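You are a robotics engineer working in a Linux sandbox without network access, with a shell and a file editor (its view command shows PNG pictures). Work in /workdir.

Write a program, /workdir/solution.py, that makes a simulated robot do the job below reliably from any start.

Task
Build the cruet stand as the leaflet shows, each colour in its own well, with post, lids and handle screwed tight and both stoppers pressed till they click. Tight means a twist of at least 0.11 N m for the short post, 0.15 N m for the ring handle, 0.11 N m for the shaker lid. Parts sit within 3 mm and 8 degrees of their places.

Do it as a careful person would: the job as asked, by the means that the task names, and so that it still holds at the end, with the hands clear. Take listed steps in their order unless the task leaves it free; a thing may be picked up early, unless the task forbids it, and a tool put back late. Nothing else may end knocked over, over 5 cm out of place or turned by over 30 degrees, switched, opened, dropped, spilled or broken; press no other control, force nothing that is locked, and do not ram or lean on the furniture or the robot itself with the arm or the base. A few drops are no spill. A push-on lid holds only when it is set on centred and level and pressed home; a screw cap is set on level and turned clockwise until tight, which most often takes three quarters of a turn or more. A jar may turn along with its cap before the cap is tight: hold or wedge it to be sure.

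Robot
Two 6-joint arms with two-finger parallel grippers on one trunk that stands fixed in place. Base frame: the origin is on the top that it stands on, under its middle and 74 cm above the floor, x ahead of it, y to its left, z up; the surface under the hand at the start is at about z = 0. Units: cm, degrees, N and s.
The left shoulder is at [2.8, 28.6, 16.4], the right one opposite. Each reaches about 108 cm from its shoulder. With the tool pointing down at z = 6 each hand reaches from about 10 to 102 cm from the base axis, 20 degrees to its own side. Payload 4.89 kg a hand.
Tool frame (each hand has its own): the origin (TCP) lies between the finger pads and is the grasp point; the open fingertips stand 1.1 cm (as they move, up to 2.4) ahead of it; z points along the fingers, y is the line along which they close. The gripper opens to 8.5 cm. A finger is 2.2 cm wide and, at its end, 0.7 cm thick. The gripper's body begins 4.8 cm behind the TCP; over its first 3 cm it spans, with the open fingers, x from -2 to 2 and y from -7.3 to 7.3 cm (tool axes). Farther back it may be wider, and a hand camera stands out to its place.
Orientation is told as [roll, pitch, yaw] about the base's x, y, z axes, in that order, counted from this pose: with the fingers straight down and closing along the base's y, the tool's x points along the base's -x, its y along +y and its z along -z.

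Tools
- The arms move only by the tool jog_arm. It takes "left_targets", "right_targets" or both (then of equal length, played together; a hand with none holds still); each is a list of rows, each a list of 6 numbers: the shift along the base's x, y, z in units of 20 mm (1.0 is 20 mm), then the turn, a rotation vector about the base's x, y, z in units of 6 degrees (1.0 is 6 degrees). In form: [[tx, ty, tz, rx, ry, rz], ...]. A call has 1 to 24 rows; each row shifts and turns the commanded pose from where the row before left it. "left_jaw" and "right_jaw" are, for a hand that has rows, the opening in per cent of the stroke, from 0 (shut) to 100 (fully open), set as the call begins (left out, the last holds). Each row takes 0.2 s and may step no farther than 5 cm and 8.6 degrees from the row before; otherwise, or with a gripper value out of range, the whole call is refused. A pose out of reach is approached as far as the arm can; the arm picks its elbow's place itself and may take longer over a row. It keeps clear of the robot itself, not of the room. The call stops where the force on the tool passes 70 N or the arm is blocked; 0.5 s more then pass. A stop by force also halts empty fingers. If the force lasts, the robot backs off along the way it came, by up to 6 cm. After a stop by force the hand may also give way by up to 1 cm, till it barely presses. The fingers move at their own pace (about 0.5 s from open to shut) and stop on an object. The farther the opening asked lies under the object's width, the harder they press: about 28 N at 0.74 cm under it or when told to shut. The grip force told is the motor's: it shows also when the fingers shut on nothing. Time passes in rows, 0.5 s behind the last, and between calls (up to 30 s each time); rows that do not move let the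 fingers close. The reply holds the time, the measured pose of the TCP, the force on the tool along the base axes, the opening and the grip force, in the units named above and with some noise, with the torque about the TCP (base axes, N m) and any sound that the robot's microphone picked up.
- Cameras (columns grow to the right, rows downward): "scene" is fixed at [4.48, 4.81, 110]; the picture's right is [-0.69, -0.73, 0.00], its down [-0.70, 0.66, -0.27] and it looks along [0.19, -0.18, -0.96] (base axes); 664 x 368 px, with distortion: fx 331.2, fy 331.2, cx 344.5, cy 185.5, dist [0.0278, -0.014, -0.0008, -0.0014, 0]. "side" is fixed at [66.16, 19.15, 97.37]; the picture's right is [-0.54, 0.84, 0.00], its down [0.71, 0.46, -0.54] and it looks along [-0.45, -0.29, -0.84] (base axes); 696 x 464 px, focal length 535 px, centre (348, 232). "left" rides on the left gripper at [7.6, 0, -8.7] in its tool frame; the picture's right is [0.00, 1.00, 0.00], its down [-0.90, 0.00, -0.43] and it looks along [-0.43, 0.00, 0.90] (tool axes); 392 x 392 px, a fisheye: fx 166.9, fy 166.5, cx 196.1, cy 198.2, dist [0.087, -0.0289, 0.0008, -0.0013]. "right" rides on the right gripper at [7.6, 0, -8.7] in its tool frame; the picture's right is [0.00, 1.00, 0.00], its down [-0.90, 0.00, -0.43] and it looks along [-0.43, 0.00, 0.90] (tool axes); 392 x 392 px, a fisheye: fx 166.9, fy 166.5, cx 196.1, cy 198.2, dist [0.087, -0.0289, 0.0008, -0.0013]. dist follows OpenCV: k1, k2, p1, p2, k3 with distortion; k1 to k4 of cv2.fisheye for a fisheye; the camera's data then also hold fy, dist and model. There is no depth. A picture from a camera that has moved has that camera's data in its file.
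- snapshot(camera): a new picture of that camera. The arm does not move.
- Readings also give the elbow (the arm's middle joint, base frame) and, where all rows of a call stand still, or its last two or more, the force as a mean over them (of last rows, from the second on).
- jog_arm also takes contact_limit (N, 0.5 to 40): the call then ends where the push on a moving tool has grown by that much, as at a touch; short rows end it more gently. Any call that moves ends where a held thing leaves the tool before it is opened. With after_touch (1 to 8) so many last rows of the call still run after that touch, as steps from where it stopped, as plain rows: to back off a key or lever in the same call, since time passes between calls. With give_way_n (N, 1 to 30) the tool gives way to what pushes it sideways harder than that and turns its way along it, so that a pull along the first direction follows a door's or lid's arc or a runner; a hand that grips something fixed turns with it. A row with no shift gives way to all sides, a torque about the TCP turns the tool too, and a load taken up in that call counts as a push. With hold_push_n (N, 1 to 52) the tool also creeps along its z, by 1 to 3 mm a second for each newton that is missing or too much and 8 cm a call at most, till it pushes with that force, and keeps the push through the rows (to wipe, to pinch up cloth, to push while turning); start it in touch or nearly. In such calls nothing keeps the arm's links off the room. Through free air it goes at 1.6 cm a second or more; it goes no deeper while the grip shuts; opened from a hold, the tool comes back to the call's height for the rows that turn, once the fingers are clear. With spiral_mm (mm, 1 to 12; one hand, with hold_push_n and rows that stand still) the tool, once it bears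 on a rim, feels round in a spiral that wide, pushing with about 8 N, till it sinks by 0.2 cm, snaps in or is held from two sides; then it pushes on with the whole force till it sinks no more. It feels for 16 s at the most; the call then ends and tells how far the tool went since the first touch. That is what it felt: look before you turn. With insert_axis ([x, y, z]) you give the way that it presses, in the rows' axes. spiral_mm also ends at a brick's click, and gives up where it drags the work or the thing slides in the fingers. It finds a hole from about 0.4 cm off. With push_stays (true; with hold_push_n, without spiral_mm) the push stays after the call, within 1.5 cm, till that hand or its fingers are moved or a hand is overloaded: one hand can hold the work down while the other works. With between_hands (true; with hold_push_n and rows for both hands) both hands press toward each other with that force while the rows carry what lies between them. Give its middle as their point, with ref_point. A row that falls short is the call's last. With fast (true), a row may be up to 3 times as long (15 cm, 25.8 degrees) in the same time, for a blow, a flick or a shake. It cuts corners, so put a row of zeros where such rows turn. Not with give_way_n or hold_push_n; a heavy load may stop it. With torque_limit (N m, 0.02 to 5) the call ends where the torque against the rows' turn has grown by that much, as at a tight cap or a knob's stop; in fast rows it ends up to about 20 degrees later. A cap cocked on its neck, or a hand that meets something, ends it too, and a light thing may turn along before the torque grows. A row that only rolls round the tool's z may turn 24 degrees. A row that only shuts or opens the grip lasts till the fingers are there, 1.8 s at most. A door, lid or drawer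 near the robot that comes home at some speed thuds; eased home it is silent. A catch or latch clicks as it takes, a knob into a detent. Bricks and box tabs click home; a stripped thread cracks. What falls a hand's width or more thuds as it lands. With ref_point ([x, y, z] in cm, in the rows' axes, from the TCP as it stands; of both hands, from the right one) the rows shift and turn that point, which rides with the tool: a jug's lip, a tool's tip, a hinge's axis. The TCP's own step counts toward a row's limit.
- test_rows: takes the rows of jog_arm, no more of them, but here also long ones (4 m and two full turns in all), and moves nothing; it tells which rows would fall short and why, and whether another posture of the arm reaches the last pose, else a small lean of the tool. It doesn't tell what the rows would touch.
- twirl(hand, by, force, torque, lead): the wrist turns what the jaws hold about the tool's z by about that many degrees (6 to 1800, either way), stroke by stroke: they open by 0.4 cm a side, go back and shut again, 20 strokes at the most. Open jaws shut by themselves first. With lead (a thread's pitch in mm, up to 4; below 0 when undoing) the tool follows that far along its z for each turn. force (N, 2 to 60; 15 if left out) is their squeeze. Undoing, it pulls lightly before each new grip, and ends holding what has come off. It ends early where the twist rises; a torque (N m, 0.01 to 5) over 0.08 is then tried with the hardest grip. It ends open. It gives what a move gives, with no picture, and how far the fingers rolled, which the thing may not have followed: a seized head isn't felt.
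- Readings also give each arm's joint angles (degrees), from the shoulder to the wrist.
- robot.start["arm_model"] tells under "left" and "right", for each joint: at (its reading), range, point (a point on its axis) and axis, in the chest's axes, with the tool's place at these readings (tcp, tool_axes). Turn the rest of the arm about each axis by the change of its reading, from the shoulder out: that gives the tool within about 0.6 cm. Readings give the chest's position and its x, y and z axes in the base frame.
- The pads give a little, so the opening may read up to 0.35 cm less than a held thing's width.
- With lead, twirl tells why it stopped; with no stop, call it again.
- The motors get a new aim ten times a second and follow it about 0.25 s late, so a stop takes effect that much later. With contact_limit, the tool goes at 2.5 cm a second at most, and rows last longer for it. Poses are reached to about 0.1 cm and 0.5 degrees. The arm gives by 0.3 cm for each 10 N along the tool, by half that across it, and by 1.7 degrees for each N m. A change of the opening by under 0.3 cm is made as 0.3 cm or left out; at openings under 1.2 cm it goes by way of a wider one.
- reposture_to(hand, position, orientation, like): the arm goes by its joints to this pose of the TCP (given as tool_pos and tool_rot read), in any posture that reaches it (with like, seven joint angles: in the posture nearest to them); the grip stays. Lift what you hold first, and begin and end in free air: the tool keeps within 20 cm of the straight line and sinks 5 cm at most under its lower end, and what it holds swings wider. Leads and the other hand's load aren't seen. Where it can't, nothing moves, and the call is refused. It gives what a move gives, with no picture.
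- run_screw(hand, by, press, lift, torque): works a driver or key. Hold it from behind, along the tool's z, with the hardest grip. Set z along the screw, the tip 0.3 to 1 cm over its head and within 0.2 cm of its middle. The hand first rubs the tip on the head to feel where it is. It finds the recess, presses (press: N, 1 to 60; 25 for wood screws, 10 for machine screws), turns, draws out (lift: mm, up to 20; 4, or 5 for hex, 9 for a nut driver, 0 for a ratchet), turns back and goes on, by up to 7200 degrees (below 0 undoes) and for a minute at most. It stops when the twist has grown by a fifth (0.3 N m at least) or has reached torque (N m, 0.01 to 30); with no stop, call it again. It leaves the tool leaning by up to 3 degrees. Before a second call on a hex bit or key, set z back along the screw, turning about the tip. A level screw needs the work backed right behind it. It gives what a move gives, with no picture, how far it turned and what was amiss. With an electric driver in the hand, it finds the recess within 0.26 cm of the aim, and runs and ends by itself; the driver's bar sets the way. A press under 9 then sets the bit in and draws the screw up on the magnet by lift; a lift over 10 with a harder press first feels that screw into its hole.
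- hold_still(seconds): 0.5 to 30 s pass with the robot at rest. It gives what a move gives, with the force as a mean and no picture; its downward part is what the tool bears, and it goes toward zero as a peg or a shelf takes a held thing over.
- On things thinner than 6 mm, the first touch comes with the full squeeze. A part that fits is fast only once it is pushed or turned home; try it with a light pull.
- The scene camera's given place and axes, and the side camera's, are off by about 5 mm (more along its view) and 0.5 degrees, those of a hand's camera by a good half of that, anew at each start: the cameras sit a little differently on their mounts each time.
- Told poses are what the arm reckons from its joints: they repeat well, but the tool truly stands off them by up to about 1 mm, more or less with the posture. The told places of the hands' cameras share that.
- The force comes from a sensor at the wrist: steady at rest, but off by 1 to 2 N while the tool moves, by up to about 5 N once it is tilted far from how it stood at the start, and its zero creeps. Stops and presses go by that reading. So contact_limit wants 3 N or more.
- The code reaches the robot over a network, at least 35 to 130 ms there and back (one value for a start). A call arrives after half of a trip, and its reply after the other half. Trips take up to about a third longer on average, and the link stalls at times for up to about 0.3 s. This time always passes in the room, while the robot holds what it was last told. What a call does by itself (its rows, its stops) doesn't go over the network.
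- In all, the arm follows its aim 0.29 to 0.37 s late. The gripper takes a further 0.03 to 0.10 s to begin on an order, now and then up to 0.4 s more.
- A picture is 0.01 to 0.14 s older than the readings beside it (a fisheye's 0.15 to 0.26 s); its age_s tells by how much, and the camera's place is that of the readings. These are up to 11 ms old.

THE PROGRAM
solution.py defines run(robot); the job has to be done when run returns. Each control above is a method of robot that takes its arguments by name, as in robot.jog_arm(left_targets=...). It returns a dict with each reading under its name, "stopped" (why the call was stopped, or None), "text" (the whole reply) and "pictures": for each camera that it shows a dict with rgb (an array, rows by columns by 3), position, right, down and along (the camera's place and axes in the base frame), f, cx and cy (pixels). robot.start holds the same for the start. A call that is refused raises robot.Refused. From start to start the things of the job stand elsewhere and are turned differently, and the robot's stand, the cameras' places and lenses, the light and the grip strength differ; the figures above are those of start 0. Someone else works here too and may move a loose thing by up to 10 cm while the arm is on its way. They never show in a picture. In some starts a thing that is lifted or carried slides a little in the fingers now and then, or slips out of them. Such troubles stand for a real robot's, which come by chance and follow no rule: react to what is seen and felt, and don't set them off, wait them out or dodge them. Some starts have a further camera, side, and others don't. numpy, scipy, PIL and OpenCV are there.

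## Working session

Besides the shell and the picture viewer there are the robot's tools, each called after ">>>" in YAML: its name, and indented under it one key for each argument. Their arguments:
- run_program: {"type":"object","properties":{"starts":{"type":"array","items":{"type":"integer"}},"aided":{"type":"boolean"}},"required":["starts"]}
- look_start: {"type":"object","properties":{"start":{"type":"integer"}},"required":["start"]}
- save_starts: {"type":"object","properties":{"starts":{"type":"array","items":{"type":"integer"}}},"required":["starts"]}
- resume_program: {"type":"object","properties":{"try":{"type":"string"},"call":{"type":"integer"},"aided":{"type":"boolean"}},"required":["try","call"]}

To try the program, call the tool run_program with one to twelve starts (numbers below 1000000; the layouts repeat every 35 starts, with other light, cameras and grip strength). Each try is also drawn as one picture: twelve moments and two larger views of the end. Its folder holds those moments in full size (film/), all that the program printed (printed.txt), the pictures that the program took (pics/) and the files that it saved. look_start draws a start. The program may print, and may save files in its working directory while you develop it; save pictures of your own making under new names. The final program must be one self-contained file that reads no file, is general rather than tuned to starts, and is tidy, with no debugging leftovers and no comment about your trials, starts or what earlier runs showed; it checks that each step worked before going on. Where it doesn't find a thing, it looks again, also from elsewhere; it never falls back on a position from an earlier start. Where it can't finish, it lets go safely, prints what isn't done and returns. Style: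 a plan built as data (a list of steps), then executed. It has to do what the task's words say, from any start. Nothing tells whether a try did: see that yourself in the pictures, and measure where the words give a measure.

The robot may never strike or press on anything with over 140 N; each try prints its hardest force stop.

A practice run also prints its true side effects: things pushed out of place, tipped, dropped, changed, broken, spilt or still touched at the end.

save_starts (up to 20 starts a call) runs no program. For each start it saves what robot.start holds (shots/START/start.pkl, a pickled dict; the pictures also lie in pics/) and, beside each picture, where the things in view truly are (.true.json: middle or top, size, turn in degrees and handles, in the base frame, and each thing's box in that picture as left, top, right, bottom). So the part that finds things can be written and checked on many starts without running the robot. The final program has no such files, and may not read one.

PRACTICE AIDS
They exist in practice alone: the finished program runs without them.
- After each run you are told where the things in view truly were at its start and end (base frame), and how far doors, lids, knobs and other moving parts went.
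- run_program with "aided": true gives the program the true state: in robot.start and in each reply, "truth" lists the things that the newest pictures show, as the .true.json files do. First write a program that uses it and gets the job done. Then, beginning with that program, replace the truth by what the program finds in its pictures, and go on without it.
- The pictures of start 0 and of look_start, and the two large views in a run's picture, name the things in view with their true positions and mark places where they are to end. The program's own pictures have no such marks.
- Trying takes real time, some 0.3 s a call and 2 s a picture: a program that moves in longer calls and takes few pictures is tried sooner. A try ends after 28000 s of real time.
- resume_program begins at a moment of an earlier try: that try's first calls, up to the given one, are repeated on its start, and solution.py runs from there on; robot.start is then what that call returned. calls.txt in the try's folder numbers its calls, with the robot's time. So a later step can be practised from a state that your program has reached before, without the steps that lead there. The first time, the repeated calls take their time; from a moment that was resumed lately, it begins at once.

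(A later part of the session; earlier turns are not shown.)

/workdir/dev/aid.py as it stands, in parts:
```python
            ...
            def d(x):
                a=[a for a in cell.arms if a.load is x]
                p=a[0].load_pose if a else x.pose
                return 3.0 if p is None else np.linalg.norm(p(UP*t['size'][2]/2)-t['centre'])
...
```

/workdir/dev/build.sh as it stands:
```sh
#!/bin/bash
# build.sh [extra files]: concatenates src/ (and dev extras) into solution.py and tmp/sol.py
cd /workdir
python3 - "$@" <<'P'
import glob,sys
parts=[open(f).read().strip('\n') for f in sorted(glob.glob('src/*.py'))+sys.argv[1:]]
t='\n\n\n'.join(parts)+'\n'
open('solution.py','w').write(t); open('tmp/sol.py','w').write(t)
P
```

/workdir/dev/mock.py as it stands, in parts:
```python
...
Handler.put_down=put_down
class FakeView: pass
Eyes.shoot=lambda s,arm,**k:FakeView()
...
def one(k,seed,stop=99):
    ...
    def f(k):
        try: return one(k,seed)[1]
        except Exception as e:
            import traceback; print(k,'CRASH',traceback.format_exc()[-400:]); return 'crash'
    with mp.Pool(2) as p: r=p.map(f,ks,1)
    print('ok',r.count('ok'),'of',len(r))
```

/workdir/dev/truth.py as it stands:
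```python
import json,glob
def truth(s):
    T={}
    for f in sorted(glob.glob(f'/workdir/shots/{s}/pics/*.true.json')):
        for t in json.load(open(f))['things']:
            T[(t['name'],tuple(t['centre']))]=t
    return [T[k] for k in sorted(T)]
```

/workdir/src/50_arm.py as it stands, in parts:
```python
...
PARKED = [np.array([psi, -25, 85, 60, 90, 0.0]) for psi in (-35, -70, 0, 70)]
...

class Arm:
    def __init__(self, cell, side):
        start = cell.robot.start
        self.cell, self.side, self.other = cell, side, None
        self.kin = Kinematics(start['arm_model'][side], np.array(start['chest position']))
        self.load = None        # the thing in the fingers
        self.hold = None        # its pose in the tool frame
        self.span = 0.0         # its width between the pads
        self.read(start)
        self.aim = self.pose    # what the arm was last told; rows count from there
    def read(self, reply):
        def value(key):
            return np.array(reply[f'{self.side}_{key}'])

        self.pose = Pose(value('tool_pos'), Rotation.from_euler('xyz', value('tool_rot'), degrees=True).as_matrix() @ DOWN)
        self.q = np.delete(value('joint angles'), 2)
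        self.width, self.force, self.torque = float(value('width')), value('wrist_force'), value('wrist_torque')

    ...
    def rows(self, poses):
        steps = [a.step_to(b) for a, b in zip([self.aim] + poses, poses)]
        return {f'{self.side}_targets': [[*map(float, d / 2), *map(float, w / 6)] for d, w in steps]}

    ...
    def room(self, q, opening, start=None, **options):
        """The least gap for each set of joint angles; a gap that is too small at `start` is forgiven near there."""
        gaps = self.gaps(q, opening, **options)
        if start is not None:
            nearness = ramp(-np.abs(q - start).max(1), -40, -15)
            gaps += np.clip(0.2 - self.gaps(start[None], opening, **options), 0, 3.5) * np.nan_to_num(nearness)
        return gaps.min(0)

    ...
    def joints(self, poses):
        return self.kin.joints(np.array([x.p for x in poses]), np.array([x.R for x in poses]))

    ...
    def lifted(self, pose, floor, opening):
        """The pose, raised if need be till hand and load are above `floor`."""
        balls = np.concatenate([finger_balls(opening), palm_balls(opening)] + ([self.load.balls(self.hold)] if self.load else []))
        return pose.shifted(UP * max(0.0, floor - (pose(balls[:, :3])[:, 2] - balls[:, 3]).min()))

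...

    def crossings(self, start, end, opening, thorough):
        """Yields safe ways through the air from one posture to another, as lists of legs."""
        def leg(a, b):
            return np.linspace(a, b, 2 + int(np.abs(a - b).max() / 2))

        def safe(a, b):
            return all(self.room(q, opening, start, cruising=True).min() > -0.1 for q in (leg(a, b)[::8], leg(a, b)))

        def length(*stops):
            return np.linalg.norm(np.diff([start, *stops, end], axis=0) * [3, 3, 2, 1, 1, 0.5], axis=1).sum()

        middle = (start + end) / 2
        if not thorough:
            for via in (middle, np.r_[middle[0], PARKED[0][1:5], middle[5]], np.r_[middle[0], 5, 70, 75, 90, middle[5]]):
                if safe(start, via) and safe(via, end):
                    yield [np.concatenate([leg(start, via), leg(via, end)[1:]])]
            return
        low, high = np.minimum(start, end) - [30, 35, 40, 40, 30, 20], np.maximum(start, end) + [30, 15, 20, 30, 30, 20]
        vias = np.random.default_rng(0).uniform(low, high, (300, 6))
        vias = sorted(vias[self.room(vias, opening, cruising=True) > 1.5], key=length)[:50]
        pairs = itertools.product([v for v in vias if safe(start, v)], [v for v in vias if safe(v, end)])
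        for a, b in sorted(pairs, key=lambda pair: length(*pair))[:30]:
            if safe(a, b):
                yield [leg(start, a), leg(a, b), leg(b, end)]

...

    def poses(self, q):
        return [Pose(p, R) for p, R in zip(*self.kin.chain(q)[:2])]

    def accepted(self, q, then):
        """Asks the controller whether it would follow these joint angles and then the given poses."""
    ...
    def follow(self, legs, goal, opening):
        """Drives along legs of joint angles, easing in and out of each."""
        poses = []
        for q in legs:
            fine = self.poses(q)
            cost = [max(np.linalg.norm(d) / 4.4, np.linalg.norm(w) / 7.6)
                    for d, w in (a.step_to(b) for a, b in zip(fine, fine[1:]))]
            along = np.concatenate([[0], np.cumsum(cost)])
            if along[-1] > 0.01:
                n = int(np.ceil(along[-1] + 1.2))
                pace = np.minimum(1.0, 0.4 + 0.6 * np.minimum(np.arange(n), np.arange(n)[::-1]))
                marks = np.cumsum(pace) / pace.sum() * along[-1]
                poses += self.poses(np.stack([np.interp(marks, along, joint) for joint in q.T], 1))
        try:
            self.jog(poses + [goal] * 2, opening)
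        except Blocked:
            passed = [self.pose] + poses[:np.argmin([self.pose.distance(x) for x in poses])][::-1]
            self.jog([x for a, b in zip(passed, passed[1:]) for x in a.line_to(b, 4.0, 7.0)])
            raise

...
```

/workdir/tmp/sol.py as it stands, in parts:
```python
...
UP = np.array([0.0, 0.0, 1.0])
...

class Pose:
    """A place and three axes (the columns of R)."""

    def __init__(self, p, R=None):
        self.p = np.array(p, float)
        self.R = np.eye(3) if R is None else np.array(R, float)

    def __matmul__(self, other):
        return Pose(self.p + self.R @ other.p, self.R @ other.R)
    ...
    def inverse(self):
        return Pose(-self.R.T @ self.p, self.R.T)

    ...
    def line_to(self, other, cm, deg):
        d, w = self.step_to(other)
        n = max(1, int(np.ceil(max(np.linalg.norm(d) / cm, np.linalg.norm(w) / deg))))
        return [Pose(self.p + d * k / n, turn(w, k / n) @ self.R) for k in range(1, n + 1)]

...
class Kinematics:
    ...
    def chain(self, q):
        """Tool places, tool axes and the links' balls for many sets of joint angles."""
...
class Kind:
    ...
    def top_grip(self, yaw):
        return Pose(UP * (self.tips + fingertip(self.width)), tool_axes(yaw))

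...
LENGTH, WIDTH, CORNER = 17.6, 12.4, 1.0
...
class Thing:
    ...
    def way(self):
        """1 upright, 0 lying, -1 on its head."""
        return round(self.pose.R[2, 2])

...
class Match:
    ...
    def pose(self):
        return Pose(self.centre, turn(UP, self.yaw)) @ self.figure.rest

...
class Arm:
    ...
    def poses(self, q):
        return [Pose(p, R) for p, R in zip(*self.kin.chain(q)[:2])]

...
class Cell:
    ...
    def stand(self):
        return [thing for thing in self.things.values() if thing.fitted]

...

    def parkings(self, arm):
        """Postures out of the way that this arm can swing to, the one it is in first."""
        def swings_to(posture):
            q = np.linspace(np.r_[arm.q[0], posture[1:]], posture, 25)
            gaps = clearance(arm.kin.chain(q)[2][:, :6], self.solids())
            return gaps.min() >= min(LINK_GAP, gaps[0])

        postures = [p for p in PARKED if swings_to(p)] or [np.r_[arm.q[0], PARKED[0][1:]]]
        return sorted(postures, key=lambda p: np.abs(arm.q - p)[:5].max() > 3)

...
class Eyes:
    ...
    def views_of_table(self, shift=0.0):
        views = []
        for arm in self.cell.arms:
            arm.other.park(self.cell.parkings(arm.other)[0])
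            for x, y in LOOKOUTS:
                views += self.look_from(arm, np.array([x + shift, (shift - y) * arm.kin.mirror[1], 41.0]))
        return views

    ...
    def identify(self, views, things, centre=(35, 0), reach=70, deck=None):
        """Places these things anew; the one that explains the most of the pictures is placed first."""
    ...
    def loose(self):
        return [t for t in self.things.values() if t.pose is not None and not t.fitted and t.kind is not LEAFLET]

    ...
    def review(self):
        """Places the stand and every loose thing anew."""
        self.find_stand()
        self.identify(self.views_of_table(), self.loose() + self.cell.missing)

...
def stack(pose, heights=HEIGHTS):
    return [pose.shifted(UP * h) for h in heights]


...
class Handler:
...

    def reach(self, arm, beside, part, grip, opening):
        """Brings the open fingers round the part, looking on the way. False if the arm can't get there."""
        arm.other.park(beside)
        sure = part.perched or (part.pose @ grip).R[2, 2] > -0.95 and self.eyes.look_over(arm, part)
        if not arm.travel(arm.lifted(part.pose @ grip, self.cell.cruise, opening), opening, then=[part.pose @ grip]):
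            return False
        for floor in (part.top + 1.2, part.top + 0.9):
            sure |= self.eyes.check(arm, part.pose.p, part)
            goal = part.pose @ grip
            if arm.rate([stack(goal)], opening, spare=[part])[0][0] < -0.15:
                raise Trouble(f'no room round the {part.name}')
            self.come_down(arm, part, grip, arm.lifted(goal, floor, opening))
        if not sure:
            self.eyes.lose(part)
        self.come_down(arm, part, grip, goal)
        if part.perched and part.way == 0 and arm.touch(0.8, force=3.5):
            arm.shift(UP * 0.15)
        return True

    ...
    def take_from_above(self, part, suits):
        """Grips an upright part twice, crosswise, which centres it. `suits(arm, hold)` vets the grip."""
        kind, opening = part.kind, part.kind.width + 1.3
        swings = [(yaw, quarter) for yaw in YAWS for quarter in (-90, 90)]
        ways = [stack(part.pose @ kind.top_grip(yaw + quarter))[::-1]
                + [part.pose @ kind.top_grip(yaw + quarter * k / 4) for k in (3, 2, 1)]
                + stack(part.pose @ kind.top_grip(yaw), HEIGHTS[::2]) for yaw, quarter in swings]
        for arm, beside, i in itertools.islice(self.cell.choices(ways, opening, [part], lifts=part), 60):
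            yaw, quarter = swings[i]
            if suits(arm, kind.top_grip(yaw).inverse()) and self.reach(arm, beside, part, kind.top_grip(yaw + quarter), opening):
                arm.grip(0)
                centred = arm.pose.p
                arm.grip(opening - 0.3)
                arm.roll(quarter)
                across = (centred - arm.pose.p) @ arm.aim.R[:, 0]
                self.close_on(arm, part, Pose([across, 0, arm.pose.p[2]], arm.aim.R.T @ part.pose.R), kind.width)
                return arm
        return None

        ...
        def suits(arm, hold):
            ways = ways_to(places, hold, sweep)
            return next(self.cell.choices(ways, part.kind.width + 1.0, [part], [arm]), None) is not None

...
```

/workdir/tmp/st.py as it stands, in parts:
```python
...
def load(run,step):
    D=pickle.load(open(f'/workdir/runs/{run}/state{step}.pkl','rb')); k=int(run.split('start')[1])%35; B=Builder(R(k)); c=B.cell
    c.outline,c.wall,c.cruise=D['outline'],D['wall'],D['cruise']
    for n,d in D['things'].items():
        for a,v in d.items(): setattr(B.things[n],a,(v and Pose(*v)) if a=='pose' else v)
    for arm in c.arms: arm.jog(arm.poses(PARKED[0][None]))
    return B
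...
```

```bash
cd /workdir; sed -n '/STEP 3/,/STEP 4/p' runs/051_start14/trace.txt | grep -v 'look_from\|snap\|follow\|AIMOFF\|match\|rest<' | cut -c1-170 | sed -n '12,60p'
```

```text
285 467 rise<look_past_plate<bring r [44.65, -36.43, 17.24] [-0.1, 0.0, -53.2] w2.0 F[-0.1, -0.3, -1.8] T[0.0, 0.01, -0.03] 
# PRINT     288 heard: thud
# PRINT    DROP 291 plate [ 38. -32.  16.] stand [ 30. -10.] -> [([38.4, -32.1, 1.8], 6)]
# PRINT lay the guard plate on the post: dropped
292 474 rise<recover l [35.02, 45.88, 50.31] [-0.2, 0.0, 35.3] w3.07 F[-0.5, -0.3, 0.0] T[0.04, -0.03, -0.02] 
293 475 rise<recover r [34.69, -30.21, 20.01] [0.2, 0.0, -76.9] w0.0 F[0.1, -0.9, -0.7] T[0.11, 0.01, -0.01] 
# rim 1 [-0.06  0.1   0.  ] dyaw -0.1 close 70/70 play 0.02
# check True plate err[-0.08  0.18 -0.9 ] tilt6 dyaw-1
314 501 approach<descend<come_down r [38.28, -31.92, 5.33] [0.0, -0.3, 36.9] w3.28 F[-0.3, -0.1, -0.6] T[-0.02, -0.06, 0.0] 
# check True plate err[-0.08  0.18 -0.9 ] tilt6 dyaw0
317 504 approach<descend<come_down r [38.31, -31.9, 5.05] [0.2, 0.1, 38.5] w3.28 F[0.1, -0.3, -0.4] T[0.03, 0.02, -0.01] 
318 505 approach<descend<come_down r [38.36, -31.92, 3.74] [-0.2, 0.2, 38.1] w3.33 F[-0.1, -0.4, 1.0] T[0.1, -0.02, -0.01] ['TOUCH']
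# PRINT lay the guard plate on the post: the right hand met something on its way
319 506 rise<recover l [35.01, 45.88, 50.31] [-0.2, 0.0, 35.3] w3.07 F[0.0, -0.3, 0.0] T[0.05, 0.02, -0.01] 
320 508 grip<recover r [38.35, -31.92, 3.75] [-0.3, 0.1, 38.1] w4.08 F[-0.5, -1.2, -0.2] T[0.13, -0.06, 0.01] 
321 509 rise<recover r [38.28, -31.92, 18.75] [-0.3, 0.1, 38.1] w4.08 F[0.1, -1.0, -1.1] T[0.12, 0.0, 0.0] 
# rim 3 [-0.1   0.14  0.  ] dyaw -0.1 close 75/76 play 0.02
# rim 1 [-0.06  0.03  0.  ] dyaw 0.0 close 73/73 play 0.03
# check True plate err[-0.06  0.16 -0.9 ] tilt6 dyaw-1
386 591 descend<come_down<reach r [38.37, -31.93, 15.78] [-0.4, 0.1, 36.6] w3.28 F[-0.1, -0.2, -0.3] T[0.01, -0.04, 0.0] 
387 596 approach<descend<come_down r [38.31, -31.98, 5.34] [-0.4, 0.1, 36.6] w3.28 F[-0.4, -0.5, 0.1] T[0.05, -0.06, 0.0] 
# check True plate err[-0.06  0.16 -0.9 ] tilt6 dyaw0
390 599 descend<come_down<reach r [38.37, -31.79, 5.36] [0.1, -0.2, 38.2] w3.28 F[-0.2, -0.3, -0.5] T[0.0, -0.03, -0.01] 
391 600 approach<descend<come_down r [38.37, -31.8, 5.08] [0.1, -0.2, 38.2] w3.28 F[0.3, -0.3, -0.4] T[0.02, 0.03, 0.0] 
392 601 approach<descend<come_down r [38.42, -31.79, 3.73] [0.2, -0.2, 38.2] w3.28 F[0.1, -0.6, 1.4] T[0.07, 0.0, 0.0] ['TOUCH']
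# PRINT lay the guard plate on the post: the right hand met something on its way
393 602 rise<recover l [34.97, 45.86, 50.49] [-0.2, -0.1, 35.1] w3.07 F[-0.3, -0.3, 0.1] T[0.05, -0.03, -0.01] 
394 603 grip<recover r [38.41, -31.78, 3.74] [0.1, -0.2, 38.2] w4.08 F[0.2, -1.0, -0.5] T[0.11, 0.05, 0.0] 
395 605 rise<recover r [38.31, -31.79, 18.73] [0.1, -0.1, 38.2] w4.08 F[0.6, -0.1, -0.2] T[0.01, 0.07, -0.03] 
# rim 1 [0.02 0.02 0.  ] dyaw -0.0 close 73/74 play 0.02
# check False plate err[0.04 0.16 0.11] tilt6 dyaw0
404 621 approach<descend<come_down r [38.36, -31.84, 6.37] [0.1, 0.1, 53.5] w3.28 F[-0.1, 0.0, -0.5] T[-0.03, -0.01, 0.0] 
# check False plate err[0.04 0.16 0.11] tilt6 dyaw0
407 623 approach<descend<come_down r [38.4, -31.85, 6.1] [0.1, 0.1, 53.0] w3.28 F[-0.6, 0.0, -0.7] T[-0.02, -0.1, -0.01] 
408 625 approach<descend<come_down r [38.27, -31.85, 4.0] [-0.2, -0.2, 53.4] w3.28 F[-0.1, -0.5, -0.9] T[0.05, -0.02, -0.01] 
409 626 grip<close_on<take r [38.27, -31.84, 4.0] [0.0, -0.2, 53.4] w2.08 F[-0.1, -0.5, 0.1] T[0.15, 0.08, -0.02] 
410 628 rise<carry<put_down r [38.22, -31.84, 17.26] [-0.2, -0.2, 53.4] w2.0 F[0.0, -0.6, -1.4] T[0.06, 0.0, -0.03] 
# inhand plate err[ 0.02 -0.12  0.2 ] tilt4 dyaw1
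415 638 approach<descend<put_down r [58.04, -45.99, 6.9] [0.3, -0.1, -29.9] w2.0 F[-0.3, -0.2, -2.2] T[-0.02, -0.04, -0.01] 
416 643 touch<put_down<move_aside r [58.06, -45.99, 3.11] [0.1, -0.1, -29.9] w2.0 F[0.0, 0.0, 0.7] T[-0.14, 0.09, 0.02] ['TOUCH']
417 644 grip<put_down<move_aside r [58.06, -45.99, 3.11] [0.1, -0.1, -30.4] w3.33 F[-0.1, -0.3, -0.2] T[0.02, -0.01, -0.01] 
418 646 put_down<move_aside<fetch r [58.07, -45.98, 5.61] [0.1, -0.1, -30.4] w3.33 F[0.2, 0.8, -0.2] T[-0.14, 0.04, -0.02] 
419 647 rise<put_down<move_aside r [58.01, -45.98, 15.89] [0.1, -0.2, -30.4] w3.33 F[0.0, -0.1, -1.2] T[0.0, 0.0, 0.0] 
# check True plate err[0. 0. 0.] tilt0 dyaw1
# check True plate err[0.   0.17 0.  ] tilt0 dyaw1
426 659 approach<descend<come_down r [57.93, -45.83, 5.43] [0.0, 0.1, 44.7] w3.33 F[0.3, 0.3, 0.2] T[-0.07, 0.05, 0.0] 
# check True plate err[0.   0.17 0.  ] tilt0 dyaw-0
429 661 approach<descend<come_down r [58.05, -45.82, 5.02] [0.0, 0.1, 43.7] w3.33 F[-0.7, -0.1, -0.3] T[-0.01, -0.1, -0.01] 
430 662 approach<descend<come_down r [58.04, -45.84, 2.98] [0.0, 0.1, 43.7] w3.33 F[0.3, 0.1, -0.6] T[-0.04, 0.04, 0.0] 
```

```bash
cd /workdir; sed -n '/STEP 8/,/STEP 9/p' runs/051_start12/trace.txt | grep -v 'look_from\|snap\|follow\|AIMOFF\|rest<' | sed -n '/felt/,$p' | grep -v 'match [^l]' | cut -c1-150 | head -44
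```

```text
# felt True lid 2 err[ 0.   -0.09 -0.05] tilt0 dyaw-161 1
# check True lid 2 err[ 0.   -0.02 -0.05] tilt0 dyaw-161
# check True lid 2 err[ 0.08 -0.09 -0.05] tilt0 dyaw-161
554 821 approach<descend<come_down r [32.7, 18.91, 5.19] [0.3, 24.8, 90.1] w4.52 F[-0.9, 2.0, 1.1] T[-0.18, -0.11, 0.06] 
# check True lid 2 err[ 0.08 -0.32 -0.05] tilt0 dyaw-161
557 824 approach<descend<come_down r [32.72, 18.83, 4.97] [0.2, 25.3, 90.0] w4.52 F[-0.5, 1.8, 0.8] T[-0.17, -0.05, 0.05] 
558 825 approach<descend<come_down r [32.65, 18.81, 2.89] [-0.3, 25.1, 89.8] w4.52 F[-0.7, 1.1, 0.8] T[-0.08, -0.08, 0.08] 
559 827 grip<close_on<take r [32.63, 18.79, 2.87] [-0.3, 25.0, 89.8] w3.28 F[-0.6, 1.5, 1.1] T[-0.11, -0.06, 0.06] 
560 828 rise<carry<put_down r [32.62, 18.74, 17.42] [-0.3, 25.0, 89.8] w3.28 F[-0.7, 1.5, 0.6] T[-0.13, -0.06, 0.03] 
# inhand lid 2 err[-0.17 -0.26 -0.08] tilt1 dyaw-161
565 837 approach<descend<put_down r [24.39, -3.46, 6.91] [0.1, 24.5, 60.3] w3.28 F[0.0, 0.9, 1.1] T[-0.01, -0.02, 0.05] 
566 842 touch<put_down<move_aside r [24.37, -3.43, 2.86] [0.1, 24.4, 60.3] w3.28 F[-0.3, 1.4, 1.7] T[-0.08, -0.07, 0.07] ['TOUCH']
567 844 grip<put_down<move_aside r [24.36, -3.43, 2.86] [0.1, 24.4, 60.3] w4.61 F[-0.5, 1.2, 1.2] T[-0.07, -0.09, 0.07] 
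568 845 put_down<move_aside<fetch r [24.87, -2.62, 5.18] [0.1, 24.4, 60.3] w4.61 F[-0.3, 1.2, 1.2] T[-0.06, -0.06, 0.06] 
569 846 rise<put_down<move_aside r [24.84, -2.55, 15.91] [0.0, 24.7, 60.3] w4.61 F[-0.3, 1.5, 0.1] T[-0.15, -0.03, 0.05] 
# check True lid 2 err[ 0.03  0.02 -0.05] tilt0 dyaw-161
# check True lid 2 err[ 0.03  0.02 -0.05] tilt0 dyaw-131
#   match lid 2 q0.02 s0.00 [-0.52 -0.67]
# check False lid 2 err[ 0.03  0.02 -0.05] tilt0 dyaw-131
580 860 approach<descend<come_down r [24.69, -3.44, 5.44] [-0.1, 30.5, 30.0] w0.0 F[0.3, 0.3, 1.5] T[0.05, -0.04, 0.01] 
#   match lid 2 q0.00 s0.00 [0.52 0.15]
# check False lid 2 err[ 5.43  2.22 -0.05] tilt0 dyaw-143
583 862 approach<descend<come_down r [24.71, -3.53, 5.12] [-0.2, 29.9, 29.9] w0.0 F[0.1, 0.9, 0.9] T[-0.06, -0.02, 0.07] 
584 863 approach<descend<come_down r [24.71, -3.53, 4.82] [0.3, 29.8, 30.2] w0.0 F[0.4, 0.3, 1.5] T[0.03, -0.04, 0.02] 
585 866 touch<feel_way_up<fetch r [24.73, -3.47, 3.75] [0.3, 29.8, 30.1] w0.0 F[0.1, 0.4, 1.2] T[0.0, -0.04, 0.03] 
586 868 feel_way_up<fetch<bring r [24.73, -3.52, 5.72] [0.3, 29.8, 30.1] w0.0 F[0.2, 0.3, 0.7] T[0.01, -0.02, 0.02] 
587 869 rise<feel_way_up<fetch r [24.69, -3.54, 16.03] [0.3, 29.7, 30.1] w0.0 F[-0.1, 0.0, 0.4] T[0.02, -0.04, 0.0] 
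# felt True lid 2 err[ 5.43  2.22 -0.05] tilt0 dyaw37 -1
#   match lid 2 q-1.00 s0.04 [2.1 2.1]
#   match lid 2 q-1.00 s0.62 [0.9 0.9]
# PRINT screw a lid onto the salt shaker: no longer in its place: lid 2
592 874 rise<recover l [34.99, 45.87, 50.28] [0.2, -0.1, 34.7] w0.0 F[-0.2, 0.5, -0.3] T[-0.06, -0.03, 0.02] 
593 875 rise<recover r [26.98, -2.16, 19.02] [0.1, 25.0, 30.0] w0.0 F[0.1, 0.6, 0.3] T[-0.05, 0.01, 0.02] 
# rim 3 [0.06 0.03 0.  ] dyaw 0.1 close 104/104 play 0.01
# check True lid 2 err[ 0.05 -0.   -0.05] tilt0 dyaw-143
#   match lid 2 q0.01 s0.00 [ 0.07 -0.67]
# check False lid 2 err[ 0.05 -0.   -0.05] tilt0 dyaw-143
658 954 approach<descend<come_down r [19.11, -5.51, 5.38] [-0.3, 30.0, 59.7] w0.0 F[-1.1, 1.4, 1.4] T[-0.06, -0.18, 0.14] 
#   match lid 2 q0.00 s0.00 [0.07 0.15]
# check False lid 2 err[ 0.05 -0.   -0.05] tilt0 dyaw-143
661 957 approach<descend<come_down r [19.09, -5.5, 5.19] [0.5, 30.0, 60.5] w0.0 F[-0.4, 1.6, 0.8] T[-0.13, -0.06, 0.09] 
662 958 approach<descend<come_down r [19.08, -5.5, 4.77] [-0.4, 30.1, 59.5] w0.0 F[-0.4, 1.6, 0.8] T[-0.13, -0.06, 0.11] 
663 960 touch<feel_way_up<fetch r [19.1, -5.56, 4.33] [-0.4, 30.1, 59.5] w0.0 F[-0.6, 1.9, 1.7] T[-0.14, -0.1, 0.13] ['TOUCH']
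664 961 feel_way_up<fetch<bring r [19.15, -5.51, 6.35] [-0.4, 30.0, 59.5] w0.0 F[-1.0, 2.0, 0.3] T[-0.21, -0.12, 0.12] 
```

```bash
cd /workdir; python3 - <<'P'
import sys; sys.path.insert(0,'dev'); from ed import sub
sub('dev/mock.py',"class FakeView: pass","""STAT=[]
_fol=Arm.follow
def follow(s,legs,goal,opening):
    if s.load:
        c=np.array([(p@s.hold)(UP*s.load.kind.height/2) for p in s.poses(np.concatenate(legs))]); l=s.cell.foot.pose.inverse()(c)
        over=((np.abs(l[:,:2])<[LENGTH/2+1.5,WIDTH/2+1.5]).all(1))[1:]; d=np.linalg.norm(np.diff(c[:,:2],axis=0),axis=1)
        STAT.append((s.load.name.split()[0],c[:,2].max()-s.load.kind.height/2,d[over].sum(),d.sum()))
    _fol(s,legs,goal,opening)
Arm.follow=follow
class FakeView: pass""")
sub('dev/mock.py',"        try: return one(k,seed)[1]\n","        STAT.clear()\n        try: return one(k,seed)[1],STAT[:]\n")
sub('dev/mock.py',"return 'crash'","return 'crash',[]")
sub('dev/mock.py',"    print('ok',r.count('ok'),'of',len(r))","""    S=[x for _,s in r for x in s]; r=[x for x,_ in r]
    print('ok',r.count('ok'),'of',len(r))
    for n in dict.fromkeys(x[0] for x in S):
        a=np.array([x[1:] for x in S if x[0]==n]); print('%8s n%3d  z mean %.0f, >22: %d, >32: %d   over stand %.1f   length %.0f'%(n,len(a),a[:,0].mean(),(a[:,0]>22).sum(),(a[:,0]>32).sum(),a[:,1].mean(),a[:,2].mean()))""")
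sub('70',"self.identify(self.views_of_table(), self.loose() + self.cell.missing)","self.identify(self.views_of_table(), [t for t in self.loose() if not t.perched] + self.cell.missing)")
P
time python3 dev/mock.py 0 13
```

```text
1 0 ok 31s post>rL(20,-9) post>rU(52,4) lid 1>rU(34,-22) oil>rU(26,-10) stopper 2>rL(24,-2) stopper 2>rU(30,-14) 
0 0 ok 39s oil>rU(30,22) cup>rU(18,-16) lid 1>rU(18,-16) stopper 1>rL(47,-19) stopper 1>rU(18,-16) stopper 2>rL(46,-4) stopper 2>rU(46,-2) 
6 0 ok 50s lid 2>rU(28,-16) oil>rU(36,-14) stopper 1>lL(30,-8) stopper 1>lU(22,-14) stopper 2>lL(37,9) stopper 2>lU(30,26) 
11 0 ok 37s post>rL(48,-41) post>rU(20,-16) lid 2>rU(32,-22) stopper 1>rL(38,-16) stopper 1>rU(28,-16) stopper 2>rLe(41,-9) stopper 2>rU(42,0) handle>rLe(40,-16) 
ok 14 of 14
     oil n 20  z mean 23, >22: 4, >32: 4   over stand 7.3   length 30
    post n 32  z mean 24, >22: 10, >32: 9   over stand 8.4   length 33
   plate n 28  z mean 18, >22: 0, >32: 0   over stand 6.8   length 26
     cup n 16  z mean 16, >22: 1, >32: 0   over stand 8.7   length 30
  pepper n 14  z mean 15, >22: 0, >32: 0   over stand 10.9   length 28
    salt n 14  z mean 18, >22: 1, >32: 1   over stand 9.5   length 27
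     lid n 34  z mean 16, >22: 0, >32: 0   over stand 9.2   length 27
 vinegar n 20  z mean 22, >22: 4, >32: 4   over stand 10.8   length 35
 stopper n 70  z mean 27, >22: 25, >32: 25   over stand 8.5   length 33
  handle n 29  z mean 27, >22: 10, >32: 10   over stand 8.8   length 39
real	4m45.773s
user	7m52.382s
sys	0m29.403s
```

```bash
cd /workdir; python3 - <<'P'
import sys; sys.path.insert(0,'dev'); from ed import sub
sub('60','''    def parkings(self, arm):''','''    def detours(self, start, end):
        """Ways, as arrays of their corners, that cross the stand only from its nearest edge; then the straight one."""
        frame, half = self.foot.pose, np.array([LENGTH / 2 + 4, WIDTH / 2 + 4])

        def gate(place):
            local = frame.inverse()(place)
            k = np.argmin(half - np.abs(local[:2]))
            local[k] = np.copysign(max(half[k], abs(local[k])), local[k])
            return local

        def passes(way):
            return not (np.abs(np.linspace(way[:-1], way[1:], 30)[..., :2]) < half - 1.5).all(-1).any()

        a, b = gate(start), gate(end)
        corners = [np.r_[half * side, (a[2] + b[2]) / 2] for side in itertools.product((-1, 1), repeat=2)]
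        ways = [np.array([a, *via, b]) for n in range(3) for via in itertools.permutations(corners, n)]
        ways = sorted(filter(passes, ways), key=lambda way: lengths(way)[-1])[:4]
        central = np.linalg.norm((end - frame.p)[:2]) < 2
        return [np.array([start, *frame(way), end]) for way in ways if not central] + [np.array([start, end])]

    def parkings(self, arm):''')
sub('10','''class Pose:''','''def lengths(points):
    """How far each of the points lies along the line through them."""
    return np.r_[0, np.cumsum(np.linalg.norm(np.diff(points, axis=0), axis=1))]


def interpolated(marks, along, rows):
    return np.stack([np.interp(marks, along, column) for column in rows.T], 1)


class Pose:''')
t=open('src/50_arm.py').read()
a=t.index('    def crossings('); b=t.index('    def poses(self, q):')
t=t[:a]+'''    def safe(self, q, opening, start):
        return all(self.room(some, opening, start, cruising=True).min() > -0.1 for some in (q[::8], q))

    def low_crossings(self, start, end, opening):
        """Yields safe ways for a load from one posture to another, on which it would not fall far, nor into the stand."""
        for corners in self.cell.detours(*self.kin.chain(np.array([start, end]))[0]):
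            along, middle = lengths(corners), (start + end) / 2
            shares = np.linspace(0, 1, 3 + int(max(along[-1], np.abs(start - end).max() / 2)))
            places = interpolated(shares * along[-1], along, corners)
            for via in (middle, np.r_[middle[:3], middle[1] + middle[2], 90, middle[5]]):
                axes = self.kin.chain(interpolated(shares, [0, 0.5, 1], np.array([start, via, end])))[1]
                q = self.joints([self.lifted(Pose(p, R), self.cell.cruise, opening) for p, R in zip(places, axes)])
                if np.abs(np.diff(q, axis=0)).max() < 12 and self.safe(q, opening, start):
                    yield [q]

    def plain_crossings(self, start, end, opening):
        """Yields safe ways through the air from one posture to another, as lists of legs."""
        middle = (start + end) / 2
        for via in (middle, np.r_[middle[0], 5, 70, 75, 90, middle[5]], np.r_[middle[0], PARKED[0][1:5], middle[5]]):
            q = np.concatenate([leg(start, via), leg(via, end)[1:]])
            if self.safe(q, opening, start):
                yield [q]

    def winding_crossings(self, start, end, opening):
        def safe(a, b):
            return self.safe(leg(a, b), opening, start)

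        def length(*stops):
            return lengths(np.array([start, *stops, end]) * [3, 3, 2, 1, 1, 0.5])[-1]

        low, high = np.minimum(start, end) - [30, 35, 40, 40, 30, 20], np.maximum(start, end) + [30, 15, 20, 30, 30, 20]
        vias = np.random.default_rng(0).uniform(low, high, (300, 6))
        vias = sorted(vias[self.room(vias, opening, cruising=True) > 1.5], key=length)[:50]
        pairs = itertools.product([v for v in vias if safe(start, v)], [v for v in vias if safe(v, end)])
        for a, b in sorted(pairs, key=lambda pair: length(*pair))[:30]:
            if safe(a, b):
                yield [leg(start, a), leg(a, b), leg(b, end)]

    def route(self, goal, opening, then=()):
        """Legs of joint angles to the goal: up, across and down. None if no safe way is found."""
        things, refusals = self.cell.things.values(), 0
        tries = [(self.low_crossings, cm) for cm in (0, 4, 9) if self.load]
        tries += [(self.plain_crossings, cm) for cm in (0, 4, 10, 18, 28)] + [(self.winding_crossings, cm) for cm in (0, 6)]
        for crossings, extra in tries:
            a, b = (self.lifted(x, self.cell.cruise + extra, opening) for x in (self.pose, goal))
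            up, down = self.joints([self.pose] + self.pose.line_to(a, 2, 5)), self.joints([b] + b.line_to(goal, 2, 5))
            if self.room(np.concatenate([up, down]), min(opening, self.width), self.q, spare=things).min() > -0.3:
                for across in itertools.islice(crossings(up[-1], down[0], opening), 2):
                    if self.accepted(np.concatenate(across + [down[-1:]]), then):
                        return [up, *across, down]
                    refusals += 1
            if refusals > 7:
                break
        return None

'''+t[b:]
t=t.replace('''class Arm:
''','''def leg(a, b):
    return np.linspace(a, b, 2 + int(np.abs(a - b).max() / 2))


class Arm:
''')
t=t.replace("np.stack([np.interp(marks, along, joint) for joint in q.T], 1)","interpolated(marks, along, q)")
open('src/50_arm.py','w').write(t)
sub('80','''    def reach(self, arm, beside, part, grip, opening):
        """Brings the open fingers round the part, looking on the way. False if the arm can't get there."""''','''    def reach(self, arm, beside, part, grip, opening, then=()):
        """Brings the open fingers round the part, looking on the way. False if the arm can't get there, or on to `then`."""''')
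sub('80',"opening, then=[part.pose @ grip]):","opening, [part.pose @ g for g in (grip, *then)]):")
sub('80','''            yaw, quarter = swings[i]
            if suits(arm, kind.top_grip(yaw).inverse()) and self.reach(arm, beside, part, kind.top_grip(yaw + quarter), opening):
''','''            yaw, quarter = swings[i]
            first, *then = (kind.top_grip(yaw + quarter * share) for share in (1, 0.5, 0))
            if suits(arm, then[-1].inverse()) and self.reach(arm, beside, part, first, opening, then):
''')
P
time python3 dev/mock.py 0 13
```

```text
1 0 ok 30s post>rL(20,-9) post>rU(52,4) lid 1>rU(34,-22) oil>rU(26,-10) stopper 2>rL(24,-2) stopper 2>rU(30,-14) 
0 0 ok 35s oil>rU(30,22) cup>rU(18,-16) lid 1>rU(18,-16) stopper 1>rL(47,-19) stopper 1>rU(18,-16) stopper 2>rL(46,-4) stopper 2>rU(46,-2) 
6 0 ok 38s lid 2>rU(28,-16) oil>rU(36,-14) stopper 1>lL(30,-8) stopper 1>lU(22,-14) stopper 2>lL(37,9) stopper 2>lU(30,26) 
11 0 ok 29s post>rL(48,-41) post>rU(20,-16) lid 2>rU(32,-22) stopper 1>rL(38,-16) stopper 1>rU(28,-16) stopper 2>rLe(41,-9) stopper 2>rU(42,0) handle>rLe(40,-16) 
ok 14 of 14
     oil n 20  z mean 16, >22: 0, >32: 0   over stand 4.5   length 37
    post n 32  z mean 14, >22: 0, >32: 0   over stand 4.4   length 30
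   plate n 28  z mean 17, >22: 0, >32: 0   over stand 5.0   length 26
     cup n 16  z mean 15, >22: 1, >32: 0   over stand 3.4   length 38
  pepper n 14  z mean 15, >22: 0, >32: 0   over stand 6.1   length 37
    salt n 14  z mean 17, >22: 1, >32: 1   over stand 4.8   length 35
     lid n 34  z mean 14, >22: 0, >32: 0   over stand 3.7   length 36
 vinegar n 20  z mean 15, >22: 0, >32: 0   over stand 4.5   length 42
 stopper n 70  z mean 16, >22: 0, >32: 0   over stand 2.3   length 27
  handle n 29  z mean 18, >22: 0, >32: 0   over stand 4.8   length 33
real	3m54.382s
user	6m24.460s
sys	0m25.169s
```

```bash
cd /workdir; echo '{"watch":0}' > tmp/cfg.json; dev/build.sh dev/harness.py; tar czf bak/src_ctx8a.tgz src dev
```

```text
(no output)
```

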